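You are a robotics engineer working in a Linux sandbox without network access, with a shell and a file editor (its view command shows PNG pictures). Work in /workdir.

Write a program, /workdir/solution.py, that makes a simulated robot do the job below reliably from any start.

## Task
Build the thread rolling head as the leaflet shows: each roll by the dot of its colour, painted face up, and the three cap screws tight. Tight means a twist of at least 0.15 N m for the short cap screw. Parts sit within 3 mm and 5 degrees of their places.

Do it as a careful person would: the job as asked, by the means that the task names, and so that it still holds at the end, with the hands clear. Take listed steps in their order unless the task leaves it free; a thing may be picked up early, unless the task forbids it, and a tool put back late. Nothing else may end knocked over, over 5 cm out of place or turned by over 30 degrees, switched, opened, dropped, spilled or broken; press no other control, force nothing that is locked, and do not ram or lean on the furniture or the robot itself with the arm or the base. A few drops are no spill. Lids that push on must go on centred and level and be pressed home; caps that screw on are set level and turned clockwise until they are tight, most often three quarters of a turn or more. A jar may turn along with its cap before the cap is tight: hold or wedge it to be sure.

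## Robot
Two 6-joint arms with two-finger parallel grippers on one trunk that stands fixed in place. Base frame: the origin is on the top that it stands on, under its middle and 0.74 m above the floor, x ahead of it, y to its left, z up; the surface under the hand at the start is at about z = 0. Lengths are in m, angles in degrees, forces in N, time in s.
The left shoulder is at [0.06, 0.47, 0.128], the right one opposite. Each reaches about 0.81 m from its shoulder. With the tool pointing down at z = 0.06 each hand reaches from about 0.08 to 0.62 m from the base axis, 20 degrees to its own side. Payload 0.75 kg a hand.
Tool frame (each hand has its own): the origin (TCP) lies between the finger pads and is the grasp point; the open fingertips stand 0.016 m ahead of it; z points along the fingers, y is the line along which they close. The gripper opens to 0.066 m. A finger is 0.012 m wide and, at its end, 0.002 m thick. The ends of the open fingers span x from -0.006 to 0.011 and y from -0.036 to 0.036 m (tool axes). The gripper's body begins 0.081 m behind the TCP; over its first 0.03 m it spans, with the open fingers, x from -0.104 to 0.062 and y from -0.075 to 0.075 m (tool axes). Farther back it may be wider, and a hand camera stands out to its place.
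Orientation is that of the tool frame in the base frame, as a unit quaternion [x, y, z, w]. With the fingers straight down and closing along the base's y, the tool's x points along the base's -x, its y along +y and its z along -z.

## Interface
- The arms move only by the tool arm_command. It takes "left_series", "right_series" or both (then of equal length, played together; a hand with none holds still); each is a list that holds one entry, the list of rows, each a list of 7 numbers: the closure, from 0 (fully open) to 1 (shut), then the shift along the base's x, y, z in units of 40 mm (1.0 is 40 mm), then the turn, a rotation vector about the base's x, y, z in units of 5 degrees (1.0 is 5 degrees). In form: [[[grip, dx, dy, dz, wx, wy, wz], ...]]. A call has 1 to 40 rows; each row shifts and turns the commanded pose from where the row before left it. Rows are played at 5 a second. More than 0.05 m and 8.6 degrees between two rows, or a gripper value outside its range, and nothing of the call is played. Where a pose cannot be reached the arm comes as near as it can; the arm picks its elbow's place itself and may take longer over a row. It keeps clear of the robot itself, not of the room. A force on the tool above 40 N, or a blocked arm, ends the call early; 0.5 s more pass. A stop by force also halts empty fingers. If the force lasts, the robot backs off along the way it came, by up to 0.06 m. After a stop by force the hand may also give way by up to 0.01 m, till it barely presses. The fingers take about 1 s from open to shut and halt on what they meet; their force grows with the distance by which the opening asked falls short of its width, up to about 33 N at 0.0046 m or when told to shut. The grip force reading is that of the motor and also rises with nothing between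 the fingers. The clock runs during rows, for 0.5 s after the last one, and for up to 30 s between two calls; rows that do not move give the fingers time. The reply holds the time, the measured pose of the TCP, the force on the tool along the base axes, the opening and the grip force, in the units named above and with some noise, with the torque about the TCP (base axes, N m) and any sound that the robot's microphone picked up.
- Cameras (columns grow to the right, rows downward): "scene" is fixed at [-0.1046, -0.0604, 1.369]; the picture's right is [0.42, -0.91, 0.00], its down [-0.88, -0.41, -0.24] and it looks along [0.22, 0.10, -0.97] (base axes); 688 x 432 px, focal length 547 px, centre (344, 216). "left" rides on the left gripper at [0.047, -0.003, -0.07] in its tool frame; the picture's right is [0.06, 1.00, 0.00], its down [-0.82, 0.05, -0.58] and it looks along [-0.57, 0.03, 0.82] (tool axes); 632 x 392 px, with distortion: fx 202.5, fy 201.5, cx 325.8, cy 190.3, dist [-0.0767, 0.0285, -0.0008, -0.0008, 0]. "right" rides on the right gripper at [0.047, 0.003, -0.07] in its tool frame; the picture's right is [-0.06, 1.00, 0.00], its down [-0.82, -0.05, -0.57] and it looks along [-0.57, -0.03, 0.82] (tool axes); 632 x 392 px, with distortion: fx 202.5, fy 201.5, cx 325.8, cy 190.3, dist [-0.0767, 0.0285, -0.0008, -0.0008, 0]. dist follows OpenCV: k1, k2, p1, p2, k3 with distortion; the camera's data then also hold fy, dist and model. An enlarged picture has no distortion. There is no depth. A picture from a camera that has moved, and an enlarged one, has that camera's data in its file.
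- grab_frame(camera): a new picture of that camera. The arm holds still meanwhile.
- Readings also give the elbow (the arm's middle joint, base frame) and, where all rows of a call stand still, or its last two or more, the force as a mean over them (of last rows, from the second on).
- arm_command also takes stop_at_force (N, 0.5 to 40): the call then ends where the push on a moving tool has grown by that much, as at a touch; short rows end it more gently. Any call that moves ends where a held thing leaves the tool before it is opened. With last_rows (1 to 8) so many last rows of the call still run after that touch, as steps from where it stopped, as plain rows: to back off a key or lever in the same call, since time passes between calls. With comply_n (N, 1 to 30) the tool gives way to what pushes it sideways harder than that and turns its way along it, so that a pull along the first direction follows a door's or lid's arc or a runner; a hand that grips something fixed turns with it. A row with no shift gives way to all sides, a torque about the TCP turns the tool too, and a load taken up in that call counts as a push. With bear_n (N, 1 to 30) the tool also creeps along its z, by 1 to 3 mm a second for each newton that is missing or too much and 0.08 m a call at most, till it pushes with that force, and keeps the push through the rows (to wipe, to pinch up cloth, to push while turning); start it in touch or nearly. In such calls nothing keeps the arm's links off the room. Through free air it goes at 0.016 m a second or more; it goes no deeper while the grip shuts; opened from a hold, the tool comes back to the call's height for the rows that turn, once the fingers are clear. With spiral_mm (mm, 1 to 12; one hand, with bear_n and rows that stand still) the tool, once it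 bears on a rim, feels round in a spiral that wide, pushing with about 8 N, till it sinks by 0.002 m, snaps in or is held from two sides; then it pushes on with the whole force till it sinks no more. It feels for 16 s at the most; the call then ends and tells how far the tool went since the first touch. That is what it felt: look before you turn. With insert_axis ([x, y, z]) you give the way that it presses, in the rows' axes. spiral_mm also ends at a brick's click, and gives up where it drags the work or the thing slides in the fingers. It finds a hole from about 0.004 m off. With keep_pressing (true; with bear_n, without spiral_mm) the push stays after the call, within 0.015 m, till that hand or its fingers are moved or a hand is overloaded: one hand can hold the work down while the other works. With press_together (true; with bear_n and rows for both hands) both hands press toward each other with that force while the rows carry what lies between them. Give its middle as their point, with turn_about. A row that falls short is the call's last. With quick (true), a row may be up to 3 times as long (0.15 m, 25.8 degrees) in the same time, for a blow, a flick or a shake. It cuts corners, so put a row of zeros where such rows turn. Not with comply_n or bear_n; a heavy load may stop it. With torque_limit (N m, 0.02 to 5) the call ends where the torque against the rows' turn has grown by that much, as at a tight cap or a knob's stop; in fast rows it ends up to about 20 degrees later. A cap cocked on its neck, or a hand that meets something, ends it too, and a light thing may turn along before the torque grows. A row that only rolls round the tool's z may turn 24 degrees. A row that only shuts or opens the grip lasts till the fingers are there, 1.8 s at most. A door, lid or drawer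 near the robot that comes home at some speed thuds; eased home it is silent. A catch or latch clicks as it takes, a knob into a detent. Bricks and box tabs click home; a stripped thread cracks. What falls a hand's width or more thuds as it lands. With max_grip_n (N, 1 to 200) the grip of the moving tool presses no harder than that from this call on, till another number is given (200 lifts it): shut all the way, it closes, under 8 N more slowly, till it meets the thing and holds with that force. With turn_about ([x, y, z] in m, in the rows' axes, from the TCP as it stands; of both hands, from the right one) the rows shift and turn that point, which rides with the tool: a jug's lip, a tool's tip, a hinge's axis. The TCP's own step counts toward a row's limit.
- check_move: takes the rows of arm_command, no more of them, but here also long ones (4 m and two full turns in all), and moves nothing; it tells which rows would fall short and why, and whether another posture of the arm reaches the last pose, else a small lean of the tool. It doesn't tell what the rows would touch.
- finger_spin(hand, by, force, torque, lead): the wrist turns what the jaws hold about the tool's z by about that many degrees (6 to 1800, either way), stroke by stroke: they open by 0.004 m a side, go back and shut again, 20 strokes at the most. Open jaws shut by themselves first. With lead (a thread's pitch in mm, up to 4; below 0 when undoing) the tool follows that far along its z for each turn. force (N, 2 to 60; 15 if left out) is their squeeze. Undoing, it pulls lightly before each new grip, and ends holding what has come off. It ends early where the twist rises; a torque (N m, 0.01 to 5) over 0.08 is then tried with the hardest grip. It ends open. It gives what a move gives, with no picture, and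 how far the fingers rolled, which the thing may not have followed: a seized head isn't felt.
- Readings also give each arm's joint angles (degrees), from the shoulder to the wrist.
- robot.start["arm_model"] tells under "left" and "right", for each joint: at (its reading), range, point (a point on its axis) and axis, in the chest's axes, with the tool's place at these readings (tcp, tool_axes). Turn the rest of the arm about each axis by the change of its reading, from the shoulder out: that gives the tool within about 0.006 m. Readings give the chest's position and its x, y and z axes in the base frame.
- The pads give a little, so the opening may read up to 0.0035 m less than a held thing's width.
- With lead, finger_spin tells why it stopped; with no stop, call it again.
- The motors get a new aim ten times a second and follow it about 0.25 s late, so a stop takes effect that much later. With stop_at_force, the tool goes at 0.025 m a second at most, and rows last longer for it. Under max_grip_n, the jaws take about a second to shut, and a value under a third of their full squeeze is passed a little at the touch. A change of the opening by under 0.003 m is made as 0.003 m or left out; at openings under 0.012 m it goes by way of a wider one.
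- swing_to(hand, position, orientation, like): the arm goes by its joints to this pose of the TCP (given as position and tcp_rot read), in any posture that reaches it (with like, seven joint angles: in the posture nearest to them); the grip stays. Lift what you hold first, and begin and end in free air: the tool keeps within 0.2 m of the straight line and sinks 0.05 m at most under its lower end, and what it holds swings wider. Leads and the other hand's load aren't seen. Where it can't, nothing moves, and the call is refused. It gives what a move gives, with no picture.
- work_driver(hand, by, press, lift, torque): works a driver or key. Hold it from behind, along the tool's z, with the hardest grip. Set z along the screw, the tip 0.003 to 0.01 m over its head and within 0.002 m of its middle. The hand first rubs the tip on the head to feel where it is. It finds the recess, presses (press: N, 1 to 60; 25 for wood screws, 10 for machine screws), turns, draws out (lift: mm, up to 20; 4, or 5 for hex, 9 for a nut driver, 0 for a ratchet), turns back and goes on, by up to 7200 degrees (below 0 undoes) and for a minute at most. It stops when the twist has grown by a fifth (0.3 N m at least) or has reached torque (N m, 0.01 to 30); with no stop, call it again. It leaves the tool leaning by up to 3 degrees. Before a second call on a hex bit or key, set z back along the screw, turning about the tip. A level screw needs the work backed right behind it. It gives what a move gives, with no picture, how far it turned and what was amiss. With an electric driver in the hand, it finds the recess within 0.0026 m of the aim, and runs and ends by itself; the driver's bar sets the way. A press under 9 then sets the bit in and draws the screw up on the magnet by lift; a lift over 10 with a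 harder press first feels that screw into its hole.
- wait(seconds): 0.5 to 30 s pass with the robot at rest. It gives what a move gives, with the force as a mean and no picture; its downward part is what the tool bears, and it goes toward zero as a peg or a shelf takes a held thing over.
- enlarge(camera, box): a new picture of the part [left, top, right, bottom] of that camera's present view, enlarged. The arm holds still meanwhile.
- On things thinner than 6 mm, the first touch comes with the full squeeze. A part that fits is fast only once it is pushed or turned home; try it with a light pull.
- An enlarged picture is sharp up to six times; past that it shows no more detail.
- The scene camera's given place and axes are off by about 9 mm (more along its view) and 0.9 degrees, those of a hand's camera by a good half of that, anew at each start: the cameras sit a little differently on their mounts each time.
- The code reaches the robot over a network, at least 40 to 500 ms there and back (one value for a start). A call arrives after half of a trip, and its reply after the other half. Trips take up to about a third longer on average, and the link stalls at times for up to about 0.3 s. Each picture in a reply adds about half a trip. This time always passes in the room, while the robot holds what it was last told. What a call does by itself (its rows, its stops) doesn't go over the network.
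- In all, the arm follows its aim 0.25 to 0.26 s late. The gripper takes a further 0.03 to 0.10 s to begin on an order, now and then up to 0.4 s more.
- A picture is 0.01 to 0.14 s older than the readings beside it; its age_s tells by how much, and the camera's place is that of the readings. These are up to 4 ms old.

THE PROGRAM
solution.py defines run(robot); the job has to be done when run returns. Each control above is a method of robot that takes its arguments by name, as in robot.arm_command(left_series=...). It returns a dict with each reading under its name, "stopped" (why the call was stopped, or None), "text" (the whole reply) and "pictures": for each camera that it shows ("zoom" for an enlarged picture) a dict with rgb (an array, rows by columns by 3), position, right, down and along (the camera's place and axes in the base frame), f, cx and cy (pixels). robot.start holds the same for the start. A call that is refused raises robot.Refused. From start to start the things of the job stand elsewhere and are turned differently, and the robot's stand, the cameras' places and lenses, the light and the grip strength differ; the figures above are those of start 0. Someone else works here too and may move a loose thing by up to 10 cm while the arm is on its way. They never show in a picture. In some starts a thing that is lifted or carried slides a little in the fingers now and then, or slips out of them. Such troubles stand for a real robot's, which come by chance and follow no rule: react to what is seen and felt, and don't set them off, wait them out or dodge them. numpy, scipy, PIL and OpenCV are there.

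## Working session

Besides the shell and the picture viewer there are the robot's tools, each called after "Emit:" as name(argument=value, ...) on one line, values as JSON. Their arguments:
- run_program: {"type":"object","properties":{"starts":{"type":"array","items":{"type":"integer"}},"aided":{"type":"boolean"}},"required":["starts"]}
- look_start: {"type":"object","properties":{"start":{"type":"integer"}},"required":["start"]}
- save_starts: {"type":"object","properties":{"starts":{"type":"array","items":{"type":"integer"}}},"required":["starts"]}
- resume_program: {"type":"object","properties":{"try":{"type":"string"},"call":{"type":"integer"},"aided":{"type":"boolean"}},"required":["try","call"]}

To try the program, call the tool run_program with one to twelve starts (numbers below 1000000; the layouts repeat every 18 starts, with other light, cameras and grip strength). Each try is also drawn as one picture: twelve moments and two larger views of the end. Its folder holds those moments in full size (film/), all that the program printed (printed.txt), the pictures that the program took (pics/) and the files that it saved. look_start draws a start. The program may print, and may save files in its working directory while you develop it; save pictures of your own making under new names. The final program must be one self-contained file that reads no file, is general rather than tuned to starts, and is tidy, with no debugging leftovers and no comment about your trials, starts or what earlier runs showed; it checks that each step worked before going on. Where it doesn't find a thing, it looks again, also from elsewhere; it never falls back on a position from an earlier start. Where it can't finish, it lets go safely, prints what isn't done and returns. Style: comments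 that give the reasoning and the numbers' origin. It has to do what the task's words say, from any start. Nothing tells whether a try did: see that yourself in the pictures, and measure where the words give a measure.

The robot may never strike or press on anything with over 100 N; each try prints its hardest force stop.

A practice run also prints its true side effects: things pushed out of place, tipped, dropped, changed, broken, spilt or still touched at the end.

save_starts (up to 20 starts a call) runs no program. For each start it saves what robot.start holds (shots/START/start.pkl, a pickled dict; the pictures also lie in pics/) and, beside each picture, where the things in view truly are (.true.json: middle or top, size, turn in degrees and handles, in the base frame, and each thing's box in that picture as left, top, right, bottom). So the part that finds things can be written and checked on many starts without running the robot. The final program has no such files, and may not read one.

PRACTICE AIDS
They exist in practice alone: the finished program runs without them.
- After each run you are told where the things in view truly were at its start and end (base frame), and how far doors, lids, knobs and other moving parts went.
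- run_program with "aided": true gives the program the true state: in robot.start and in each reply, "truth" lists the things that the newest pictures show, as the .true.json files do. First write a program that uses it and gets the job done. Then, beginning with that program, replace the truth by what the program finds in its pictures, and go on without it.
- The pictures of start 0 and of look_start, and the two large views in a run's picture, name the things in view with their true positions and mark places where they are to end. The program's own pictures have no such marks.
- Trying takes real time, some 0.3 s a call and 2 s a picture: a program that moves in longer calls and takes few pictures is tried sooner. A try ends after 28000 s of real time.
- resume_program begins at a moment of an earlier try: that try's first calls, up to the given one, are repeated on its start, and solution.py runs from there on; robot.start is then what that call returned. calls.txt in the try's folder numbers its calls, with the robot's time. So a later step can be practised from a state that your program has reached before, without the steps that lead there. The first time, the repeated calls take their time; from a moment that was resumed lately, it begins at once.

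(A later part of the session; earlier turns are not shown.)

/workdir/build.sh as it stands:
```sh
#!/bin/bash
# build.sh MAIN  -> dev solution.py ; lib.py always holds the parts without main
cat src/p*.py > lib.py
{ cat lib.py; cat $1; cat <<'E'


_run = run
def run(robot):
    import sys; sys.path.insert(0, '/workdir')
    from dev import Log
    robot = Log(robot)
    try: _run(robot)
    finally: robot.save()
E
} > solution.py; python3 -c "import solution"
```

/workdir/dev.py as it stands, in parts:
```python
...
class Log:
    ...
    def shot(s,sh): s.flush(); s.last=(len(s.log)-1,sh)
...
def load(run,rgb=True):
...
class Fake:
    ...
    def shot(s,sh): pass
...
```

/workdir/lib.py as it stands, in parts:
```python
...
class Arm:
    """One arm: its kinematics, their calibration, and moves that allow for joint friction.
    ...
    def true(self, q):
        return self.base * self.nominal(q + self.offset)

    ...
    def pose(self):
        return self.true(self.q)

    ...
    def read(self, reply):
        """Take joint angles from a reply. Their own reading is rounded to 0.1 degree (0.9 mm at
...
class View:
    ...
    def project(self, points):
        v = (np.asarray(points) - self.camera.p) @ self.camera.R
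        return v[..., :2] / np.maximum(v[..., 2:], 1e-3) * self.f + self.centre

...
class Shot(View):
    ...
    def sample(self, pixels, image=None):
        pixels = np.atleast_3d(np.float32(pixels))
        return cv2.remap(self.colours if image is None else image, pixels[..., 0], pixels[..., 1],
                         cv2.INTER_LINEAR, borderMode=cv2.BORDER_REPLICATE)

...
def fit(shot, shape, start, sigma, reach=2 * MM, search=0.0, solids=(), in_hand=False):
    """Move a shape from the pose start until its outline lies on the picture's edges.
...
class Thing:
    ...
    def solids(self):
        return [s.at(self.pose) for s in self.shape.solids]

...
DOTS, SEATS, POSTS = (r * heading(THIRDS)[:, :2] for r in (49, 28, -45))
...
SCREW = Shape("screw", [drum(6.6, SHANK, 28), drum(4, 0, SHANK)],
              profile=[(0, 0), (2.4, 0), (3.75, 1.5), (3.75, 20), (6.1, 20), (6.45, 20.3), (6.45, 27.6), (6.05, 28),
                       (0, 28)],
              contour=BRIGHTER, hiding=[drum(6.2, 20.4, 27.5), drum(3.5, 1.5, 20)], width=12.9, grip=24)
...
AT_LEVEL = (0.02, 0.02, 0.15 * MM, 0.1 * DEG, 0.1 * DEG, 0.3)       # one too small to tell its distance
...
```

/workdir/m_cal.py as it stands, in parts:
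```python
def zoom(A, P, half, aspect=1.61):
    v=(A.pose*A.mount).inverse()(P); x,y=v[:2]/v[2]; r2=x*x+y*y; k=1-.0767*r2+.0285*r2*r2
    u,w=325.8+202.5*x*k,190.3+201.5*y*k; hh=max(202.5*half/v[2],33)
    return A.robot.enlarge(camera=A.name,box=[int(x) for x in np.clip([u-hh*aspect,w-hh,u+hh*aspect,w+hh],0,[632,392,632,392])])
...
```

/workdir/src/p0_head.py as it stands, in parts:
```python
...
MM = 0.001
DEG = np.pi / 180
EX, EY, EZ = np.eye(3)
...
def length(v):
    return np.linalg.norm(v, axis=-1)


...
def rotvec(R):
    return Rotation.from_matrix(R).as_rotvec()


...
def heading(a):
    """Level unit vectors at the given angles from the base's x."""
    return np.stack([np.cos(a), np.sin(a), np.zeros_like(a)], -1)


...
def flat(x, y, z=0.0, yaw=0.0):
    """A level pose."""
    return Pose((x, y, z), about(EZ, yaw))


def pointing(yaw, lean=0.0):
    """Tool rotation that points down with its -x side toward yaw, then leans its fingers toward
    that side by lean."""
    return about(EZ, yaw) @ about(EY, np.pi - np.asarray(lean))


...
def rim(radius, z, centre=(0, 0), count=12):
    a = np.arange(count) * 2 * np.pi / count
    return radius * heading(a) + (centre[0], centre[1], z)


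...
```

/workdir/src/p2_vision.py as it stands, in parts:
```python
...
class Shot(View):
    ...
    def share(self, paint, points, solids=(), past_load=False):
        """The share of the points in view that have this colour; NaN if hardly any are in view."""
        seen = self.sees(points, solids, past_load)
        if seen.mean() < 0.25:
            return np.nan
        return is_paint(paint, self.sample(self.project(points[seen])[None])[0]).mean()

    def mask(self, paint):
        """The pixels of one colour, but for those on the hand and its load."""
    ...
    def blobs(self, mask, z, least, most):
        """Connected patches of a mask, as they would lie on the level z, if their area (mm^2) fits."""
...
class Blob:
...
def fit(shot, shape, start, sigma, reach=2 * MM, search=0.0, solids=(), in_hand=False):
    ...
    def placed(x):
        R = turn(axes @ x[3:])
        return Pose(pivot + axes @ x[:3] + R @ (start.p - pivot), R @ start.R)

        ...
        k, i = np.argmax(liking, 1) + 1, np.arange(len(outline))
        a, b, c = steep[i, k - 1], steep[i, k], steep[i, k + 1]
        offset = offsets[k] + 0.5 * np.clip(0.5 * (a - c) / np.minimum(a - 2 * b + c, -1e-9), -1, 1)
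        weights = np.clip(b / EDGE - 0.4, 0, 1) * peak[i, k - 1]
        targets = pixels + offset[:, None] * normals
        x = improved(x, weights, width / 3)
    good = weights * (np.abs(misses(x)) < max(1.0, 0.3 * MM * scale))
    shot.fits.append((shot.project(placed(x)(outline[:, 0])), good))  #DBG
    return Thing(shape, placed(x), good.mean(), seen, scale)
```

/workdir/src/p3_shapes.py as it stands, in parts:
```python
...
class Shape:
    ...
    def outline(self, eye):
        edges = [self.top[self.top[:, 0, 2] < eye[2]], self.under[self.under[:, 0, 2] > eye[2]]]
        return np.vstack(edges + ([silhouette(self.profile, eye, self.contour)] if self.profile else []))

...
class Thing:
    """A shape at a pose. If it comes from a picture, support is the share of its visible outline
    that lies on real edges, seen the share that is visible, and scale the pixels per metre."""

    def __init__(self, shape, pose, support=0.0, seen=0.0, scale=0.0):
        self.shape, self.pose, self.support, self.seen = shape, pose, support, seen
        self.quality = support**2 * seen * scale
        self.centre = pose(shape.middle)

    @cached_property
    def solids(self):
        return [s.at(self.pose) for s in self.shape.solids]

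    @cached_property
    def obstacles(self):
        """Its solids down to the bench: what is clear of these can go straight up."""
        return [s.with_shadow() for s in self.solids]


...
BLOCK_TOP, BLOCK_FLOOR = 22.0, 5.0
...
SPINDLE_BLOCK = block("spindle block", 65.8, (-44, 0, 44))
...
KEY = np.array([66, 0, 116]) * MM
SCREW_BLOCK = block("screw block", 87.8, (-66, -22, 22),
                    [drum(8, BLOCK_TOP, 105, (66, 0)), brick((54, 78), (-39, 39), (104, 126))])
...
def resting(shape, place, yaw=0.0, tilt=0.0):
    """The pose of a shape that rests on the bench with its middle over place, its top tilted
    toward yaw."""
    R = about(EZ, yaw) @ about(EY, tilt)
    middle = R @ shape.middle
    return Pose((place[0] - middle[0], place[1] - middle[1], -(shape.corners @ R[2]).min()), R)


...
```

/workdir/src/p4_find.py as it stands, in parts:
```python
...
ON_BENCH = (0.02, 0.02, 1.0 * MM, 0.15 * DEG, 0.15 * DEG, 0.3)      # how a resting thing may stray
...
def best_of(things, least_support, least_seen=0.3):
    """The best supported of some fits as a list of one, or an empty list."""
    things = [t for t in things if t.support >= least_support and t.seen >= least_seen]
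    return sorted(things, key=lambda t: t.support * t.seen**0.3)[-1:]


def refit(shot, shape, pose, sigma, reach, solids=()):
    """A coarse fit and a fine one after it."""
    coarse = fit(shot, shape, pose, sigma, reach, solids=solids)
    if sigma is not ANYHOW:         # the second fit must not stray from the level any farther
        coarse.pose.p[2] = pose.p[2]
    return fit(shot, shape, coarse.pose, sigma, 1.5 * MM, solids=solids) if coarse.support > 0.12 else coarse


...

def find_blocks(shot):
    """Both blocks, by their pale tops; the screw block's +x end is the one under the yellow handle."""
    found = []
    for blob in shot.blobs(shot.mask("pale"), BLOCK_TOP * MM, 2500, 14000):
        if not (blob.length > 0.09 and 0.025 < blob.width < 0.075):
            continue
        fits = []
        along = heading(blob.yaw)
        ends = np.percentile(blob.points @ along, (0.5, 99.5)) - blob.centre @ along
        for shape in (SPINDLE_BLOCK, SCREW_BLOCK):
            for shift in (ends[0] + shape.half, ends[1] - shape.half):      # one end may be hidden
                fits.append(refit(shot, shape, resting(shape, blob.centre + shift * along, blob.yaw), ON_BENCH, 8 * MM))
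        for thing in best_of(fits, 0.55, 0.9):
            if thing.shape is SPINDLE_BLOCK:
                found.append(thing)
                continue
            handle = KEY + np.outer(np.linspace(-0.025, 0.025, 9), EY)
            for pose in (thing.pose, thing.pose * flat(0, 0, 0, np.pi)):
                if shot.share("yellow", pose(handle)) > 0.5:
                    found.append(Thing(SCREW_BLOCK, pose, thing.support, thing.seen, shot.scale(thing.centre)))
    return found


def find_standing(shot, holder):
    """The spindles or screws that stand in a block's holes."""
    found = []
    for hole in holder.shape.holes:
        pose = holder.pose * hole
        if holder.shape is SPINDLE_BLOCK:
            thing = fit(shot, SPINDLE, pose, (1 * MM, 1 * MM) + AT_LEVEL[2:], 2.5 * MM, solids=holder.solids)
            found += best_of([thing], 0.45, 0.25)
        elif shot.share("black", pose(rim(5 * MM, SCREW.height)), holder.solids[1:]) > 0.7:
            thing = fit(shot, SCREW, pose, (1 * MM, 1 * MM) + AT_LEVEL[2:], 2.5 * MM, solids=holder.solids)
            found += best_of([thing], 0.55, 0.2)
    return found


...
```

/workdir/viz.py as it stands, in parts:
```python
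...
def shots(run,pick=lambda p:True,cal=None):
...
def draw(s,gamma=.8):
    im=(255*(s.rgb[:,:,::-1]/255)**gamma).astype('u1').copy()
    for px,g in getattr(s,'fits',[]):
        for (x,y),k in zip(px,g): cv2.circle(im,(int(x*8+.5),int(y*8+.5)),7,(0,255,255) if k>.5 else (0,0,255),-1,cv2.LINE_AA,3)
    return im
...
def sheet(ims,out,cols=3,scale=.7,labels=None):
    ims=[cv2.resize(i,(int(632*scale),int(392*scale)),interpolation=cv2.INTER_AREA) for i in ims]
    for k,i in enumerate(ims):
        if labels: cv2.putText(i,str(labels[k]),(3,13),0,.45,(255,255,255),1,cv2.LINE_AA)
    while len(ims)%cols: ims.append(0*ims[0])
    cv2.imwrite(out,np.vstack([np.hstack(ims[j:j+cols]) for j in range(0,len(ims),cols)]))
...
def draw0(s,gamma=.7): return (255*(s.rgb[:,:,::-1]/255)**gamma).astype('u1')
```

View /workdir/v/a.png

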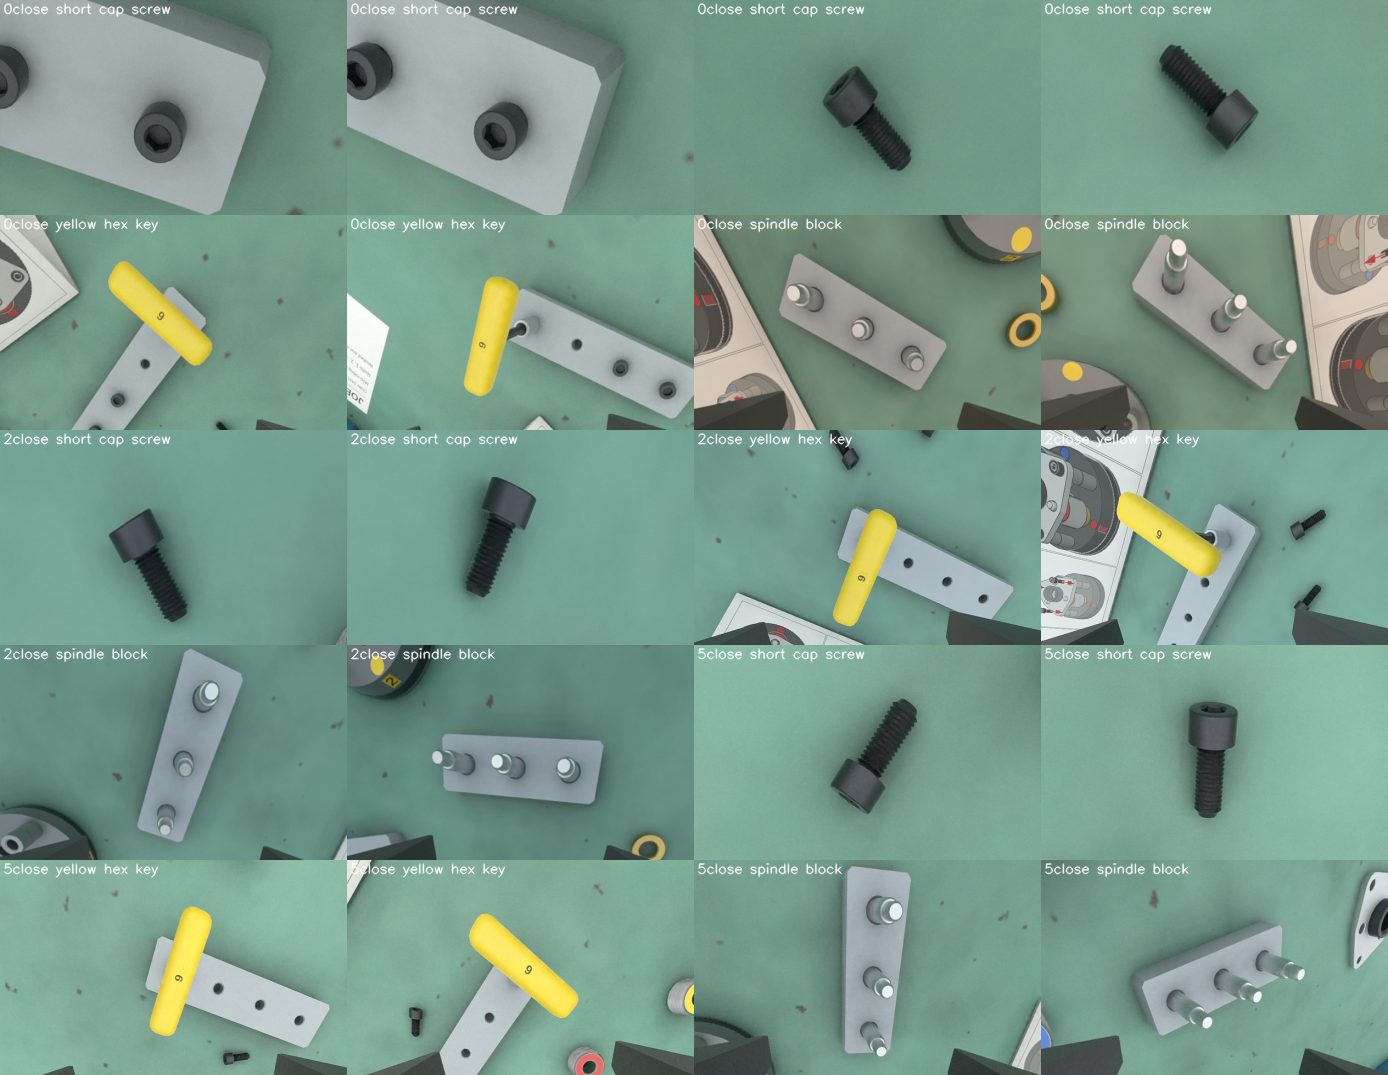

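```bash
cd /workdir && python3 - <<'E'
from viz import *
lg,notes,A,S=shots('runs/007_start0',lambda p:p['tag']=='survey')
sheet([draw0(s) for s in S],'v/b.png',4,.55,list(range(12)))
E
ls runs/003_start0/pics | head -20; ls v
```

```text
000_left.json
000_left.png
000_right.json
000_right.png
000_scene.json
000_scene.png
001_zoom.json
001_zoom.png
005_left.json
005_left.png
006_zoom.json
006_zoom.png
008_zoom.json
008_zoom.png
a.png
b.png
cal.pkl
cal2.pkl
cal3.pkl
cals.pkl
sc0.png
sc1.png
sc2.png
```

View /workdir/v/b.png

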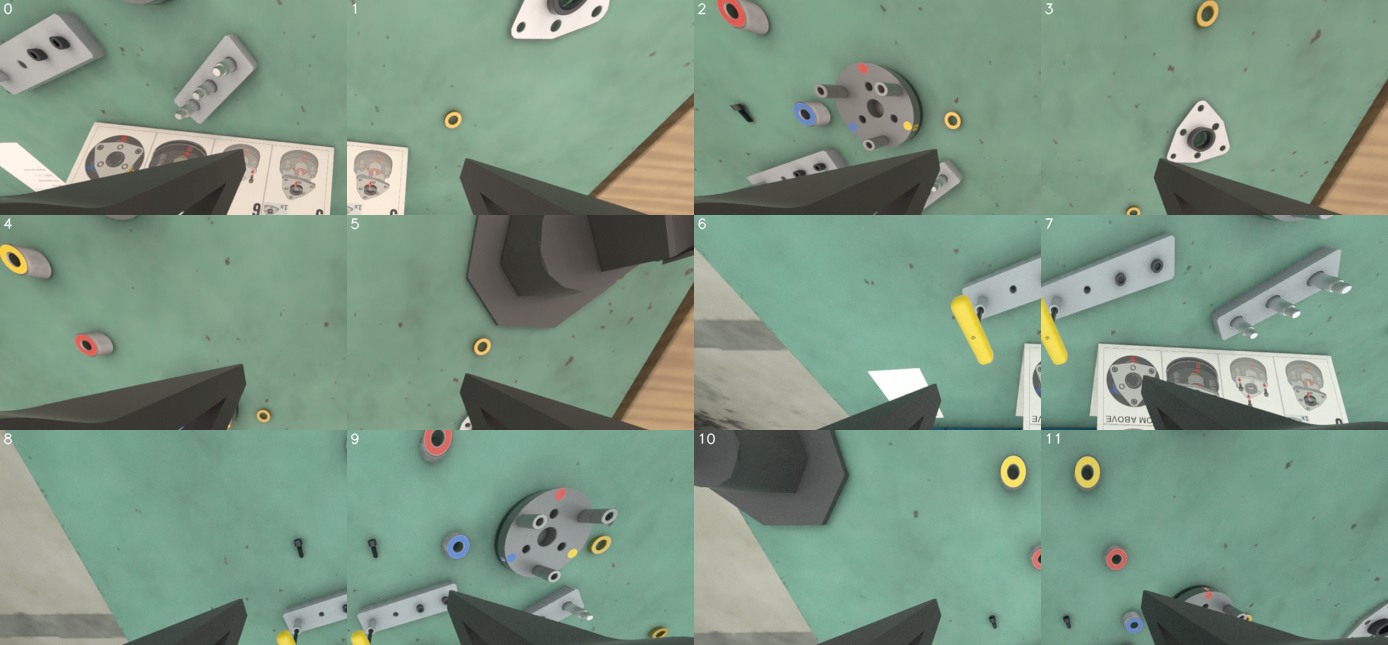

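```bash
cd /workdir && ls runs/002_start2/pics runs/003_start0/pics runs/004_start13/pics | head -80; python3 - <<'E'
import cv2,numpy as np,glob
fs=sorted(glob.glob('runs/003_start0/pics/*zoom.png'))+sorted(glob.glob('runs/002_start2/pics/*zoom.png'))[:3]
ims=[cv2.resize(cv2.imread(f),(688,432)) for f in fs[:6]]
while len(ims)%2: ims.append(0*ims[0])
cv2.imwrite('v/a.png',np.vstack([np.hstack(ims[i:i+2]) for i in range(0,len(ims),2)]))
E
```

```text
runs/002_start2/pics:
000_left.json
000_left.png
000_right.json
000_right.png
000_scene.json
000_scene.png
001_zoom.json
001_zoom.png
002_zoom.json
002_zoom.png
003_zoom.json
003_zoom.png
004_zoom.json
004_zoom.png
005_zoom.json
005_zoom.png
006_zoom.json
006_zoom.png
007_zoom.json
007_zoom.png
008_zoom.json
008_zoom.png

runs/003_start0/pics:
000_left.json
000_left.png
000_right.json
000_right.png
000_scene.json
000_scene.png
001_zoom.json
001_zoom.png
005_left.json
005_left.png
006_zoom.json
006_zoom.png
008_zoom.json
008_zoom.png

runs/004_start13/pics:
000_left.json
000_left.png
000_right.json
000_right.png
000_scene.json
000_scene.png
137_zoom.json
137_zoom.png
140_zoom.json
140_zoom.png
144_zoom.json
144_zoom.png
147_zoom.json
147_zoom.png
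151_zoom.json
151_zoom.png
154_zoom.json
154_zoom.png
158_zoom.json
158_zoom.png
161_zoom.json
161_zoom.png
165_zoom.json
165_zoom.png
168_zoom.json
168_zoom.png
171_zoom.json
171_zoom.png
175_zoom.json
175_zoom.png
178_zoom.json
178_zoom.png
182_zoom.json
182_zoom.png
185_zoom.json
185_zoom.png
190_zoom.json
190_zoom.png
193_zoom.json
```

View /workdir/v/a.png

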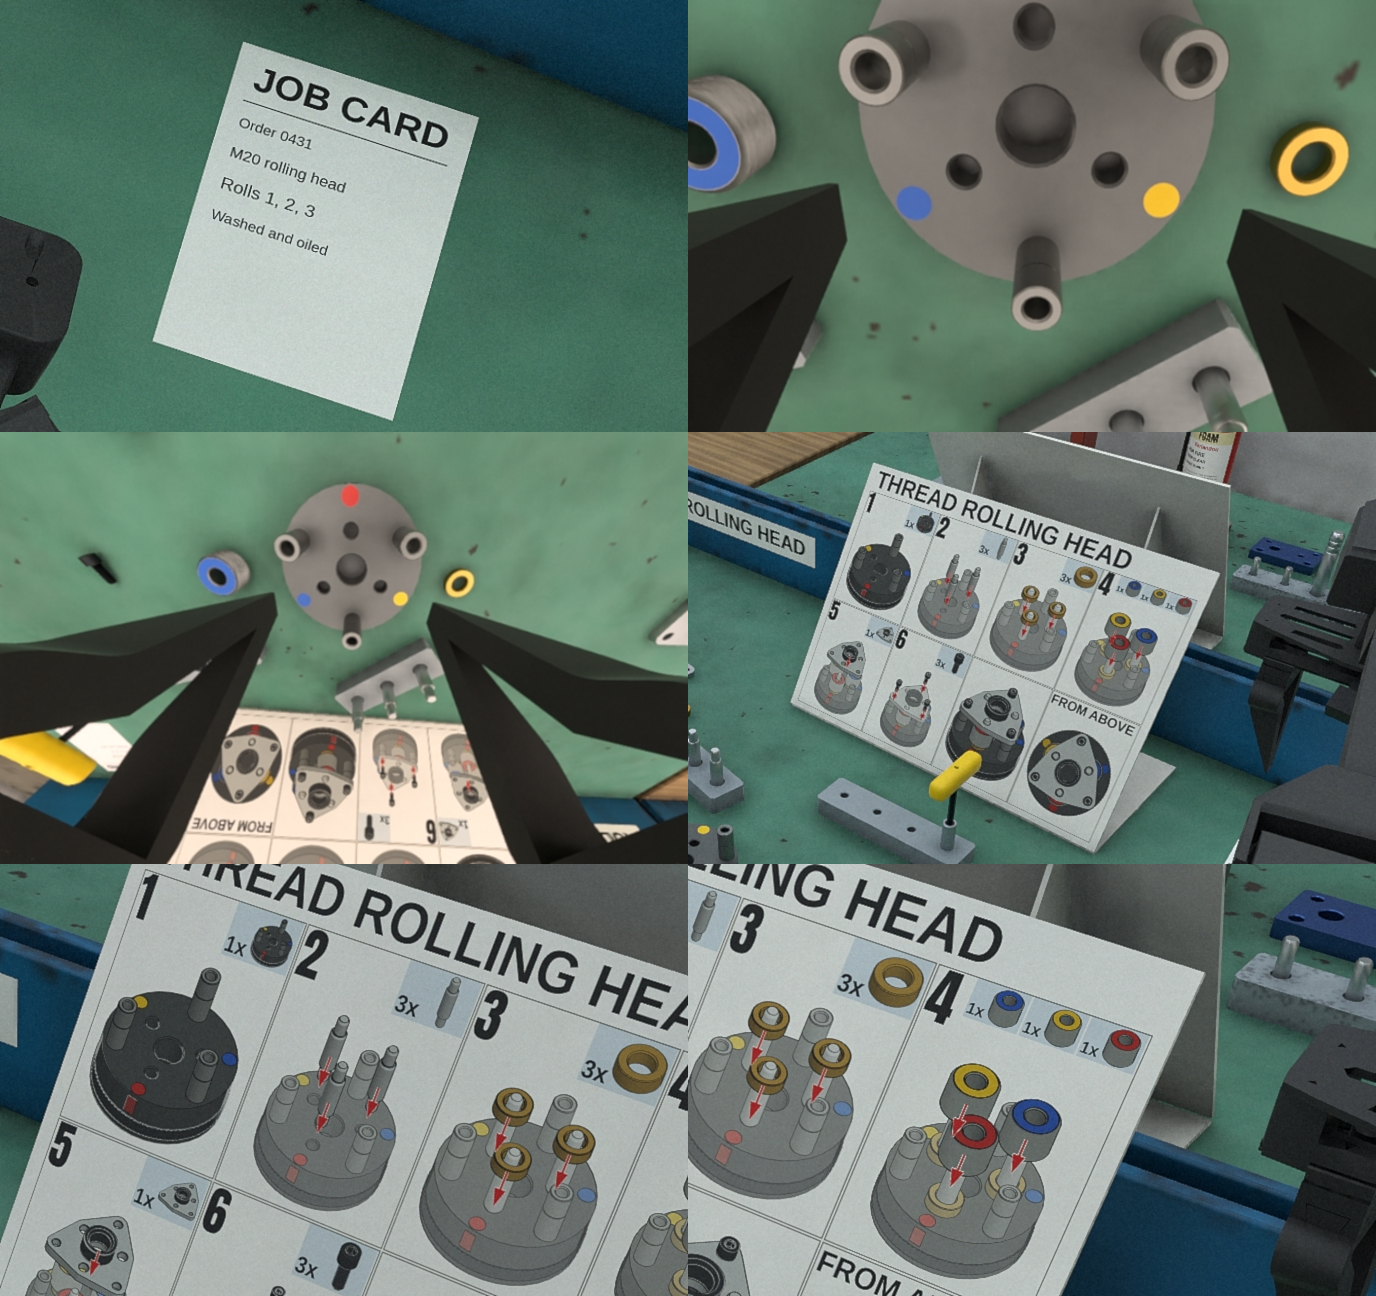

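```bash
cd /workdir && head -c 2500 runs/005_start3/printed.txt; echo; python3 - <<'E'
from viz import *
import json,glob
for s in range(18):
    st=pickle.load(open(f'shots/{s}/start.pkl','rb'))
    T=[t for f in glob.glob(f'shots/{s}/pics/*.true.json') for t in json.load(open(f))]
    b=[t for t in T if 'body' in t['name']][0]
    B=flat(*b['centre'][:2],0,(b['yaw']-90)*DEG)
    P=B(np.c_[POSTS*MM,[0,0,0]])
    o=[]
    for h in ('left','right'):
        m=st['arm_model'][h]; sh=np.array(m['point'][1])+st['chest position']
        d=P-sh; o.append((np.abs(np.degrees(np.arctan2(d[:,1],d[:,0]))).round().astype(int).tolist(),(length(d[:,:2])*100).round().astype(int).tolist()))
    print(s,b['centre'][:2],o)
print(st['arm_model']['left'])
E
```

```text
{'rolling head body': [array([0.156, 0.161, 0.035])], 'roll spindle': [array([0.417, 0.263, 0.036]), array([0.406, 0.22 , 0.036]), array([0.396, 0.178, 0.036])], 'bronze thrust ring': [array([0.19 , 0.339, 0.004]), array([0.184, 0.268, 0.004]), array([0.288, 0.301, 0.004])], 'red thread roll': [array([ 0.154, -0.174,  0.013])], 'yellow thread roll': [array([ 0.281, -0.141,  0.013])], 'blue thread roll': [array([0.157, 0.053, 0.013])], 'front plate': [array([0.534, 0.382, 0.011])], 'short cap screw': [array([0.359, 0.101, 0.005]), array([ 0.436, -0.03 ,  0.019]), array([ 0.41 , -0.177,  0.005])], 'yellow hex key': [array([ 0.435, -0.118,  0.065])], 'spindle block': [array([0.406, 0.22 , 0.011])]}
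plate []
plate []
ring []
spindles []
spindle []
body []
roll []
roll []
screw []
screw []
screw []
Traceback (most recent call last):
  File "<stdin>", line 6, in <module>
TypeError: string indices must be integers, not 'str'
```

```bash
cd /workdir && grep -il "body" runs/*/printed.txt; grep -h -i "robot's body" runs/*/printed.txt | head -5; python3 - <<'E'
from viz import *
import json,glob
for s in range(18):
    st=pickle.load(open(f'shots/{s}/start.pkl','rb'))
    T=[t for f in glob.glob(f'shots/{s}/pics/*.true.json') for t in json.load(open(f))['things']]
    b=[t for t in T if 'body' in t['name']][0]
    B=flat(*b['centre'][:2],0,(b['yaw']-90)*DEG)
    P=B(np.c_[POSTS*MM,[0,0,0]])
    o=[]
    for h in ('left','right'):
        m=st['arm_model'][h]; sh=np.array(m['point'][1])+st['chest position']
        d=P-sh; o.append((np.abs(np.degrees(np.arctan2(d[:,1],d[:,0]))).round().astype(int).tolist(),(length(d[:,:2])*100).round().astype(int).tolist()))
    print(s,b['centre'][:2],o)
print(st['arm_model']['left'])
E
```

```text
runs/003_start0/printed.txt
runs/005_start3/printed.txt
runs/006_start0/printed.txt
runs/006_start4/printed.txt
runs/006_start6/printed.txt
runs/006_start7/printed.txt
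runs/007_start8/printed.txt
upset out of reach t of reach, approached as far as the arm can: row 12 (row 12: the arm would meet the robot's body; short by 0.014 m and 7.0 degrees)
upset out of reach ut of reach, approached as far as the arm can: row 3 (row 3: the arm would meet the robot's body; short by 0.029 m and 6.0 degrees)
upset out of reach ut of reach, approached as far as the arm can: row 6 (row 6: the arm would meet the robot's body; short by 0.004 m and 1.0 degrees)
upset out of reach and out of reach, approached as far as the arm can: row 1 (row 1: the arm would meet the robot's body; short by 0.011 m and 3.0 degrees)
upset out of reach  out of reach, approached as far as the arm can: row 9 (row 9: the arm would meet the robot's body; short by 0.003 m and 5.0 degrees)
0 [0.316, 0.064] [([53, 58, 62], [50, 43, 50]), ([61, 68, 65], [62, 62, 55])]
1 [0.201, 0.254] [([55, 49, 67], [30, 23, 25]), ([76, 79, 82], [71, 78, 72])]
2 [0.176, 0.084] [([70, 70, 80], [44, 36, 41]), ([74, 78, 82], [54, 61, 55])]
3 [0.156, 0.161] [([67, 72, 80], [35, 28, 34]), ([77, 83, 84], [63, 68, 61])]
4 [0.22, 0.111] [([67, 71, 60], [35, 42, 41]), ([78, 75, 71], [63, 56, 62])]
5 [0.161, 0.07] [([82, 73, 73], [42, 45, 37]), ([84, 75, 79], [53, 53, 59])]
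6 [0.292, 0.064] [([56, 59, 65], [50, 42, 49]), ([62, 69, 68], [60, 62, 54])]
7 [0.139, 0.272] [([78, 59, 68], [24, 24, 17]), ([86, 80, 85], [71, 74, 79])]
8 [0.375, 0.054] [([58, 51, 49], [52, 56, 49]), ([61, 55, 61], [57, 61, 65])]
9 [0.261, -0.01] [([63, 69, 70], [53, 48, 55]), ([62, 71, 66], [53, 52, 46])]
10 [0.256, 0.09] [([57, 65, 66], [44, 39, 46]), ([67, 75, 70], [62, 61, 55])]
11 [0.152, 0.111] [([69, 82, 76], [35, 35, 42]), ([79, 85, 79], [62, 60, 55])]
12 [0.265, 0.076] [([58, 62, 68], [47, 40, 46]), ([65, 72, 71], [59, 62, 54])]
13 [0.244, 0.086] [([60, 64, 70], [45, 38, 45]), ([67, 74, 73], [60, 62, 54])]
14 [0.266, 0.051] [([59, 64, 68], [49, 42, 49]), ([64, 72, 69], [58, 59, 52])]
15 [0.213, 0.103] [([74, 65, 63], [39, 44, 36]), ([79, 71, 75], [57, 57, 64])]
16 [0.253, 0.061] [([60, 65, 69], [47, 41, 48]), ([66, 73, 71], [58, 60, 52])]
17 [0.265, 0.064] [([69, 62, 59], [44, 50, 42]), ([73, 65, 69], [55, 55, 62])]
{'at': [55.61, 37.92, 0.0, 34.0, 0.1, 109.16, 55.3], 'range': [[-175.0, 175.0], [-104.0, 70.0], [0.0, 0.0], [2.0, 178.0], [-175.0, 175.0], [-105.0, 126.0], [-175.0, 175.0]], 'point': [[0.06, 0.47, -0.048], [0.06, 0.47, 0.0], [0.06, 0.47, 0.0], [0.1907, 0.2791, 0.2001], [0.298, 0.1222, 0.2622], [0.3517, 0.0437, 0.2932], [0.3505, 0.0453, 0.1885]], 'axis': [[0.0, 0.0, -1.0], [0.8253, 0.5648, 0.0], [0.0, 0.0, 0.0], [0.8253, 0.5648, 0.0], [-0.5369, 0.7845, -0.3103], [0.8256, 0.5643, -0.0016], [0.0121, -0.0147, 0.9998]], 'slides': [False, False, False, False, False, False, False], 'tcp': [0.3494, 0.0467, 0.0935], 'tool_axes': [[-0.9999, 0.0052, 0.0113], [0.0054, 0.9999, 0.0147], [-0.0113, 0.0147, -0.9998]]}
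```

```bash
cd /workdir && cat > m_chk.py <<'E'
def run(robot):
    A=Arm(robot,'left'); P0=A.pose; first=True
    for r,z in ((.17,.09),(.24,.09),(.34,.09),(.42,.09),(.50,.09),(.34,.2),(.42,.2),(.42,.0),(.42,.33)):
        for yaw in (-60,):
            row=[]
            for w in (74,76,77,78,79,80,82,85,90):
                p=A.shoulder*[1,1,0]+r*heading(-w*DEG)+z*EZ; R=pointing(yaw*DEG)
                rows=[[0,*((p-P0.p)/.04).tolist(),*(rotvec(R@P0.R.T)/(5*DEG)).tolist()]]
                t=robot.check_move(left_series=[rows])['text']
                bad='short' in t and 'by' in t
                if bad and first: print(t[:700]); first=False
                row.append(f"{w}:{'X' if bad else 'ok'}{'+' if bad and 'posture' in t and 'no other' not in t.lower() else ''}")
                robot.say(r,z,w,t[:500])
            print(r,z,' '.join(row))
E
./build.sh m_chk.py
```

```text
(no output)
```

Emit:
run_program(starts=[11], aided=true)

```text
start 11: the program ran to its end; ended at 14 s after 81 calls; force stops 0; side effects: none; picture: runs/009_start11/film.png
truly, at the start (base frame, m): rolling head body middle [0.152, 0.111, 0.035], turned -46.0 degrees; roll spindle middle [0.318, 0.212, 0.036], turned -104.0 degrees; bronze thrust ring middle [0.428, 0.15, 0.004], turned 122.0 degrees; red thread roll middle [0.201, -0.193, 0.013], turned 98.0 degrees; roll spindle middle [0.308, 0.169, 0.036], turned -104.0 degrees; bronze thrust ring middle [0.425, 0.212, 0.004], turned -22.0 degrees; yellow thread roll middle [0.259, -0.1, 0.013], turned -80.0 degrees; roll spindle middle [0.297, 0.126, 0.036], turned -104.0 degrees; bronze thrust ring middle [0.409, 0.077, 0.004], turned 125.0 degrees; blue thread roll middle [0.174, -0.06, 0.013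], turned 3.0 degrees; front plate middle [0.259, 0.38, 0.011], turned -130.0 degrees; short cap screw middle [0.312, -0.02, 0.005], turned -29.0 degrees; short cap screw middle [0.449, -0.06, 0.005], turned -29.0 degrees; short cap screw middle [0.204, -0.117, 0.005], turned 37.0 degrees; yellow hex key middle [0.37, -0.196, 0.065], turned 0.0 degrees; screw block middle [0.37, -0.13, 0.028], turned -90.0 degrees
truly, at the end (base frame, m): rolling head body middle [0.152, 0.111, 0.035], turned -46.0 degrees; roll spindle middle [0.318, 0.212, 0.036], turned -104.0 degrees; bronze thrust ring middle [0.428, 0.15, 0.004], turned 122.0 degrees; red thread roll middle [0.201, -0.193, 0.013], turned 98.0 degrees; roll spindle middle [0.308, 0.169, 0.036], turned -104.0 degrees; bronze thrust ring middle [0.425, 0.212, 0.004], turned -22.0 degrees; yellow thread roll middle [0.259, -0.1, 0.013], turned -80.0 degrees; roll spindle middle [0.297, 0.126, 0.036], turned -104.0 degrees; bronze thrust ring middle [0.409, 0.077, 0.004], turned 125.0 degrees; blue thread roll middle [0.174, -0.06, 0.013], turned 3.0 degrees; front plate middle [0.259, 0.38, 0.011], turned -130.0 degrees; short cap screw middle [0.312, -0.02, 0.005], turned -29.0 degrees; short cap screw middle [0.449, -0.06, 0.005], turned -29.0 degrees; short cap screw middle [0.204, -0.117, 0.005], turned 37.0 degrees; yellow hex key middle [0.37, -0.196, 0.065], turned 0.0 degrees; screw block middle [0.37, -0.13, 0.028], turned -90.0 degrees
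left hand would fall short: row 1 (row 1: the arm would meet the robot's body; short by 0.005 m and 1.0 degrees; no clear posture reaches the last pose from here; it does with the tool turned by [-8.0, 13.0, 0.0] degrees about the base axes)
0.17 0.09 74:ok 76:ok 77:ok 78:X+ 79:X+ 80:X+ 82:X+ 85:X+ 90:X+
0.24 0.09 74:ok 76:ok 77:ok 78:X+ 79:X+ 80:X+ 82:X+ 85:X+ 90:X+
0.34 0.09 74:ok 76:ok 77:ok 78:X+ 79:X+ 80:X+ 82:X+ 85:X+ 90:X+
0.42 0.09 74:ok 76:ok 77:ok 78:X+ 79:X+ 80:X+ 82:X+ 85:X+ 90:X+
0.5 0.09 74:ok 76:ok 77:ok 78:X+ 79:X+ 80:X+ 82:X+ 85:X+ 90:X+
0.34 0.2 74:ok 76:ok 77:ok 78:X+ 79:X+ 80:X+ 82:X+ 85:X+ 90:X+
0.42 0.2 74:ok 76:ok 77:ok 78:X+ 79:X+ 80:X+ 82:X+ 85:X+ 90:X+
0.42 0.0 74:ok 76:ok 77:ok 78:X+ 79:X+ 80:X+ 82:X+ 85:X+ 90:X+
0.42 0.33 74:ok 76:ok 77:ok 78:X+ 79:X+ 80:X+ 82:X+ 85:X+ 90:X+
```

```bash
cd /workdir
python3 - <<'E'
import re
p='src/p2_vision.py'; s=open(p).read()
s=s.replace("""    return Thing(shape, placed(x), good.mean(), seen, scale)""","""    return Thing(shape, placed(x), good.mean(), seen, scale, outline[good > 0.5, 0])""")
open(p,'w').write(s)
p='src/p3_shapes.py'; s=open(p).read()
s=s.replace('''    """A shape at a pose. If it comes from a picture, support is the share of its visible outline
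    that lies on real edges, seen the share that is visible, and scale the pixels per metre."""

    def __init__(self, shape, pose, support=0.0, seen=0.0, scale=0.0):
        self.shape, self.pose, self.support, self.seen = shape, pose, support, seen
''','''    """A shape at a pose. If it comes from a picture, proof are the points of its outline that lie
    on real edges, support is their share of the visible ones, seen the share that is visible, and
    scale the pixels per metre."""

    def __init__(self, shape, pose, support=0.0, seen=0.0, scale=0.0, proof=np.zeros((0, 3))):
        self.shape, self.pose, self.support, self.seen, self.proof = shape, pose, support, seen, proof
''')
open(p,'w').write(s)
p='src/p4_find.py'; s=open(p).read()
a=s.index('def find_blocks'); b=s.index('def find_standing')
s=s[:a]+'''def find_blocks(shot):
    """Both blocks, by their pale tops. The spindle block must show both its ends; the screw block
    one end, and the key's yellow handle over the other."""
    found = []
    # Strips narrower than a spindle are dropped, or they would join a block to what is behind it.
    size = int(12 * MM * shot.f / shot.camera.p[2]) | 1
    pale = cv2.morphologyEx(shot.mask("pale").astype(np.uint8), cv2.MORPH_OPEN, np.ones((size, size)))
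    for blob in shot.blobs(pale, BLOCK_TOP * MM, 2000, 14000):
        if not (blob.length > 0.08 and 0.025 < blob.width < 0.075):
            continue
        fits = []
        for shape, yaw, side in itertools.product((SPINDLE_BLOCK, SCREW_BLOCK), blob.yaw + np.array([0, np.pi]), (0, 12 * MM)):
            along = heading(yaw)
            end = np.percentile((blob.points - blob.centre) @ along, 0.5) + side    # the patch may take in a side
            thing = refit(shot, shape, resting(shape, blob.centre + (end + shape.half) * along, yaw), ON_BENCH, 8 * MM)
            ends = [np.sum(way * thing.proof[:, 0] > shape.half - 0.1 * MM) >= 5 for way in (-1, 1)]
            handle = thing.pose(KEY + np.outer(np.linspace(-0.025, 0.025, 9), EY))
            if ends[0] and (ends[1] if shape is SPINDLE_BLOCK else shot.share("yellow", handle) > 0.5):
                fits.append(thing)
        found += best_of(fits, 0.6, 0.7)
    return found


'''+s[b:]
open(p,'w').write(s)
E
./build.sh m_chk.py; python3 t1.py runs/007_start[0-7]
```

```text
007_start0 1.8s leaf [(0.539, 0.08), (0.539, 0.09)] boy2 spe1 rig2 rel4 spe1 rig1 yel3 spe1 rig3 bll3 ple1 scw0 scw0 scw5 sck1 spk1 MISS [('screw', [0.412, -0.061]), ('screw', [0.426, -0.103])] FALSE []
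007_start1 2.1s leaf [(0.512, -0.15), (0.494, 0.1)] boy2 spe2 rig3 rel2 spe2 rig2 yel2 spe2 rig3 bll2 ple1 scw2 scw2 scw6 sck1 MISS [] FALSE ['spindle block@2(0.34,0.17) 0.97', 'spindle block@9(0.34,0.16) 0.97']
007_start2 1.7s leaf [(0.484, -0.01), (0.484, -0.0)] boy2 spe1 rig1 rel1 spe1 rig4 yel1 spe1 rig3 bll2 ple1 scw3 scw5 scw5 sck1 spk1 MISS [] FALSE []
007_start3 1.5s leaf [(0.55, -0.15), (0.534, -0.06)] boy2 spe1 rig2 rel0 spe1 rig2 yel5 spe1 rig4 bll2 ple1 scw3 scw0 scw4 sck1 spk1 MISS [('red roll', [0.154, -0.174]), ('screw', [0.436, -0.03])] FALSE []
007_start4 2.1s leaf [(0.535, 0.04), (0.535, 0.04)] boy4 spe2 rig4 rel6 spe2 rig2 yel2 spe2 rig5 bll2 ple2 scw4 scw3 scw5 sck0 spk2 MISS [('screw block', [0.365, -0.212])] FALSE []
007_start5 1.8s leaf [(0.484, -0.09), (0.484, -0.09)] boy2 spe2 rig2 rel3 spe2 rig2 yel2 spe2 rig3 bll2 ple2 scw3 scw2 scw5 sck0 spk2 MISS [('screw block', [0.32, -0.246])] FALSE []
007_start6 1.7s leaf [(0.572, 0.15), (0.572, 0.14)] boy2 spe2 rig2 rel2 spe2 rig2 yel4 spe2 rig2 bll3 ple2 scw2 scw0 scw2 sck1 MISS [('screw', [0.37, -0.108])] FALSE ['spindle block@2(0.32,0.25) 1.00', 'spindle block@4(0.32,0.25) 0.90']
007_start7 2.1s leaf [(0.44, -0.02), (0.44, -0.02)] boy2 spe1 rig3 rel2 spe1 rig3 yel1 spe1 rig3 bll6 ple5 scw3 scw5 scw2 sck0 spk1 MISS [('screw block', [0.32, -0.246])] FALSE []
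```

```bash
cd /workdir && python3 - <<'E'
from viz import *
ims=[]
for run in ['runs/007_start0','runs/007_start3','runs/007_start6']:
    lg,notes,A,S=shots(run,lambda p:p['tag']=='survey')
    for s in S:
        for b in find_blocks(s):
            if b.shape is SCREW_BLOCK:
                s.fits=s.fits[:0]
                for h in b.shape.holes:
                    pose=b.pose*h; t=fit(s,SCREW,pose,(1*MM,1*MM)+AT_LEVEL[2:],2.5*MM,solids=b.solids)
                    print(run[-1],s.share('black',pose(rim(5*MM,SCREW.height)),b.solids[1:]),round(t.support,2),round(t.seen,2),s.sample(s.project(pose(rim(5*MM,SCREW.height)))[None])[0,:,0].round(1))
                ims.append(draw(s))
lg,notes,A,S=shots('runs/007_start3',lambda p:p['tag']=='survey')
ims+= [draw0(s) for s in (S[9],S[10],S[11])]
sheet(ims,'v/a.png',3,.72)
E
```

```text
0 0.0 1.0 0.65 [-0.6 -0.6 -0.6 -0.5 -0.4 -0.4 -0.5 -0.5 -0.5 -0.6 -0.6 -0.6]
0 0.0 1.0 0.65 [-0.6 -0.5 -0.6 -0.5 -0.5 -0.5 -0.5 -0.6 -0.6 -0.6 -0.6 -0.6]
0 0.25 0.23 0.65 [ 0.4  0.4  0.4  0.4  0.4  0.4  0.2 -0.8 -1.5 -1.4 -0.4  0.3]
3 0.0 0.24 0.6 [-0.1  0.4  0.4  0.4  0.4  0.4  0.4  0.4  0.4  0.4  0.3 -0.3]
3 0.0 1.0 0.62 [-0.6 -0.6 -0.6 -0.5 -0.4 -0.4 -0.3 -0.4 -0.5 -0.6 -0.6 -0.6]
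3 0.0 0.18 0.3 [-0.6  0.2  0.4  0.4  0.4  0.4  0.4  0.4  0.3 -0.3 -1.1 -1.1]
6 0.25 0.26 0.62 [-0.7  0.3  0.4  0.4  0.4  0.4  0.4  0.4  0.4 -0.2 -1.  -1. ]
6 0.0 1.0 0.65 [-0.6 -0.6 -0.6 -0.6 -0.6 -0.6 -0.6 -0.6 -0.6 -0.6 -0.7 -0.7]
6 0.25 0.26 0.67 [ 0.3  0.4  0.4  0.4  0.4  0.4  0.3 -0.2 -1.1 -1.2 -1.1 -0.2]
```

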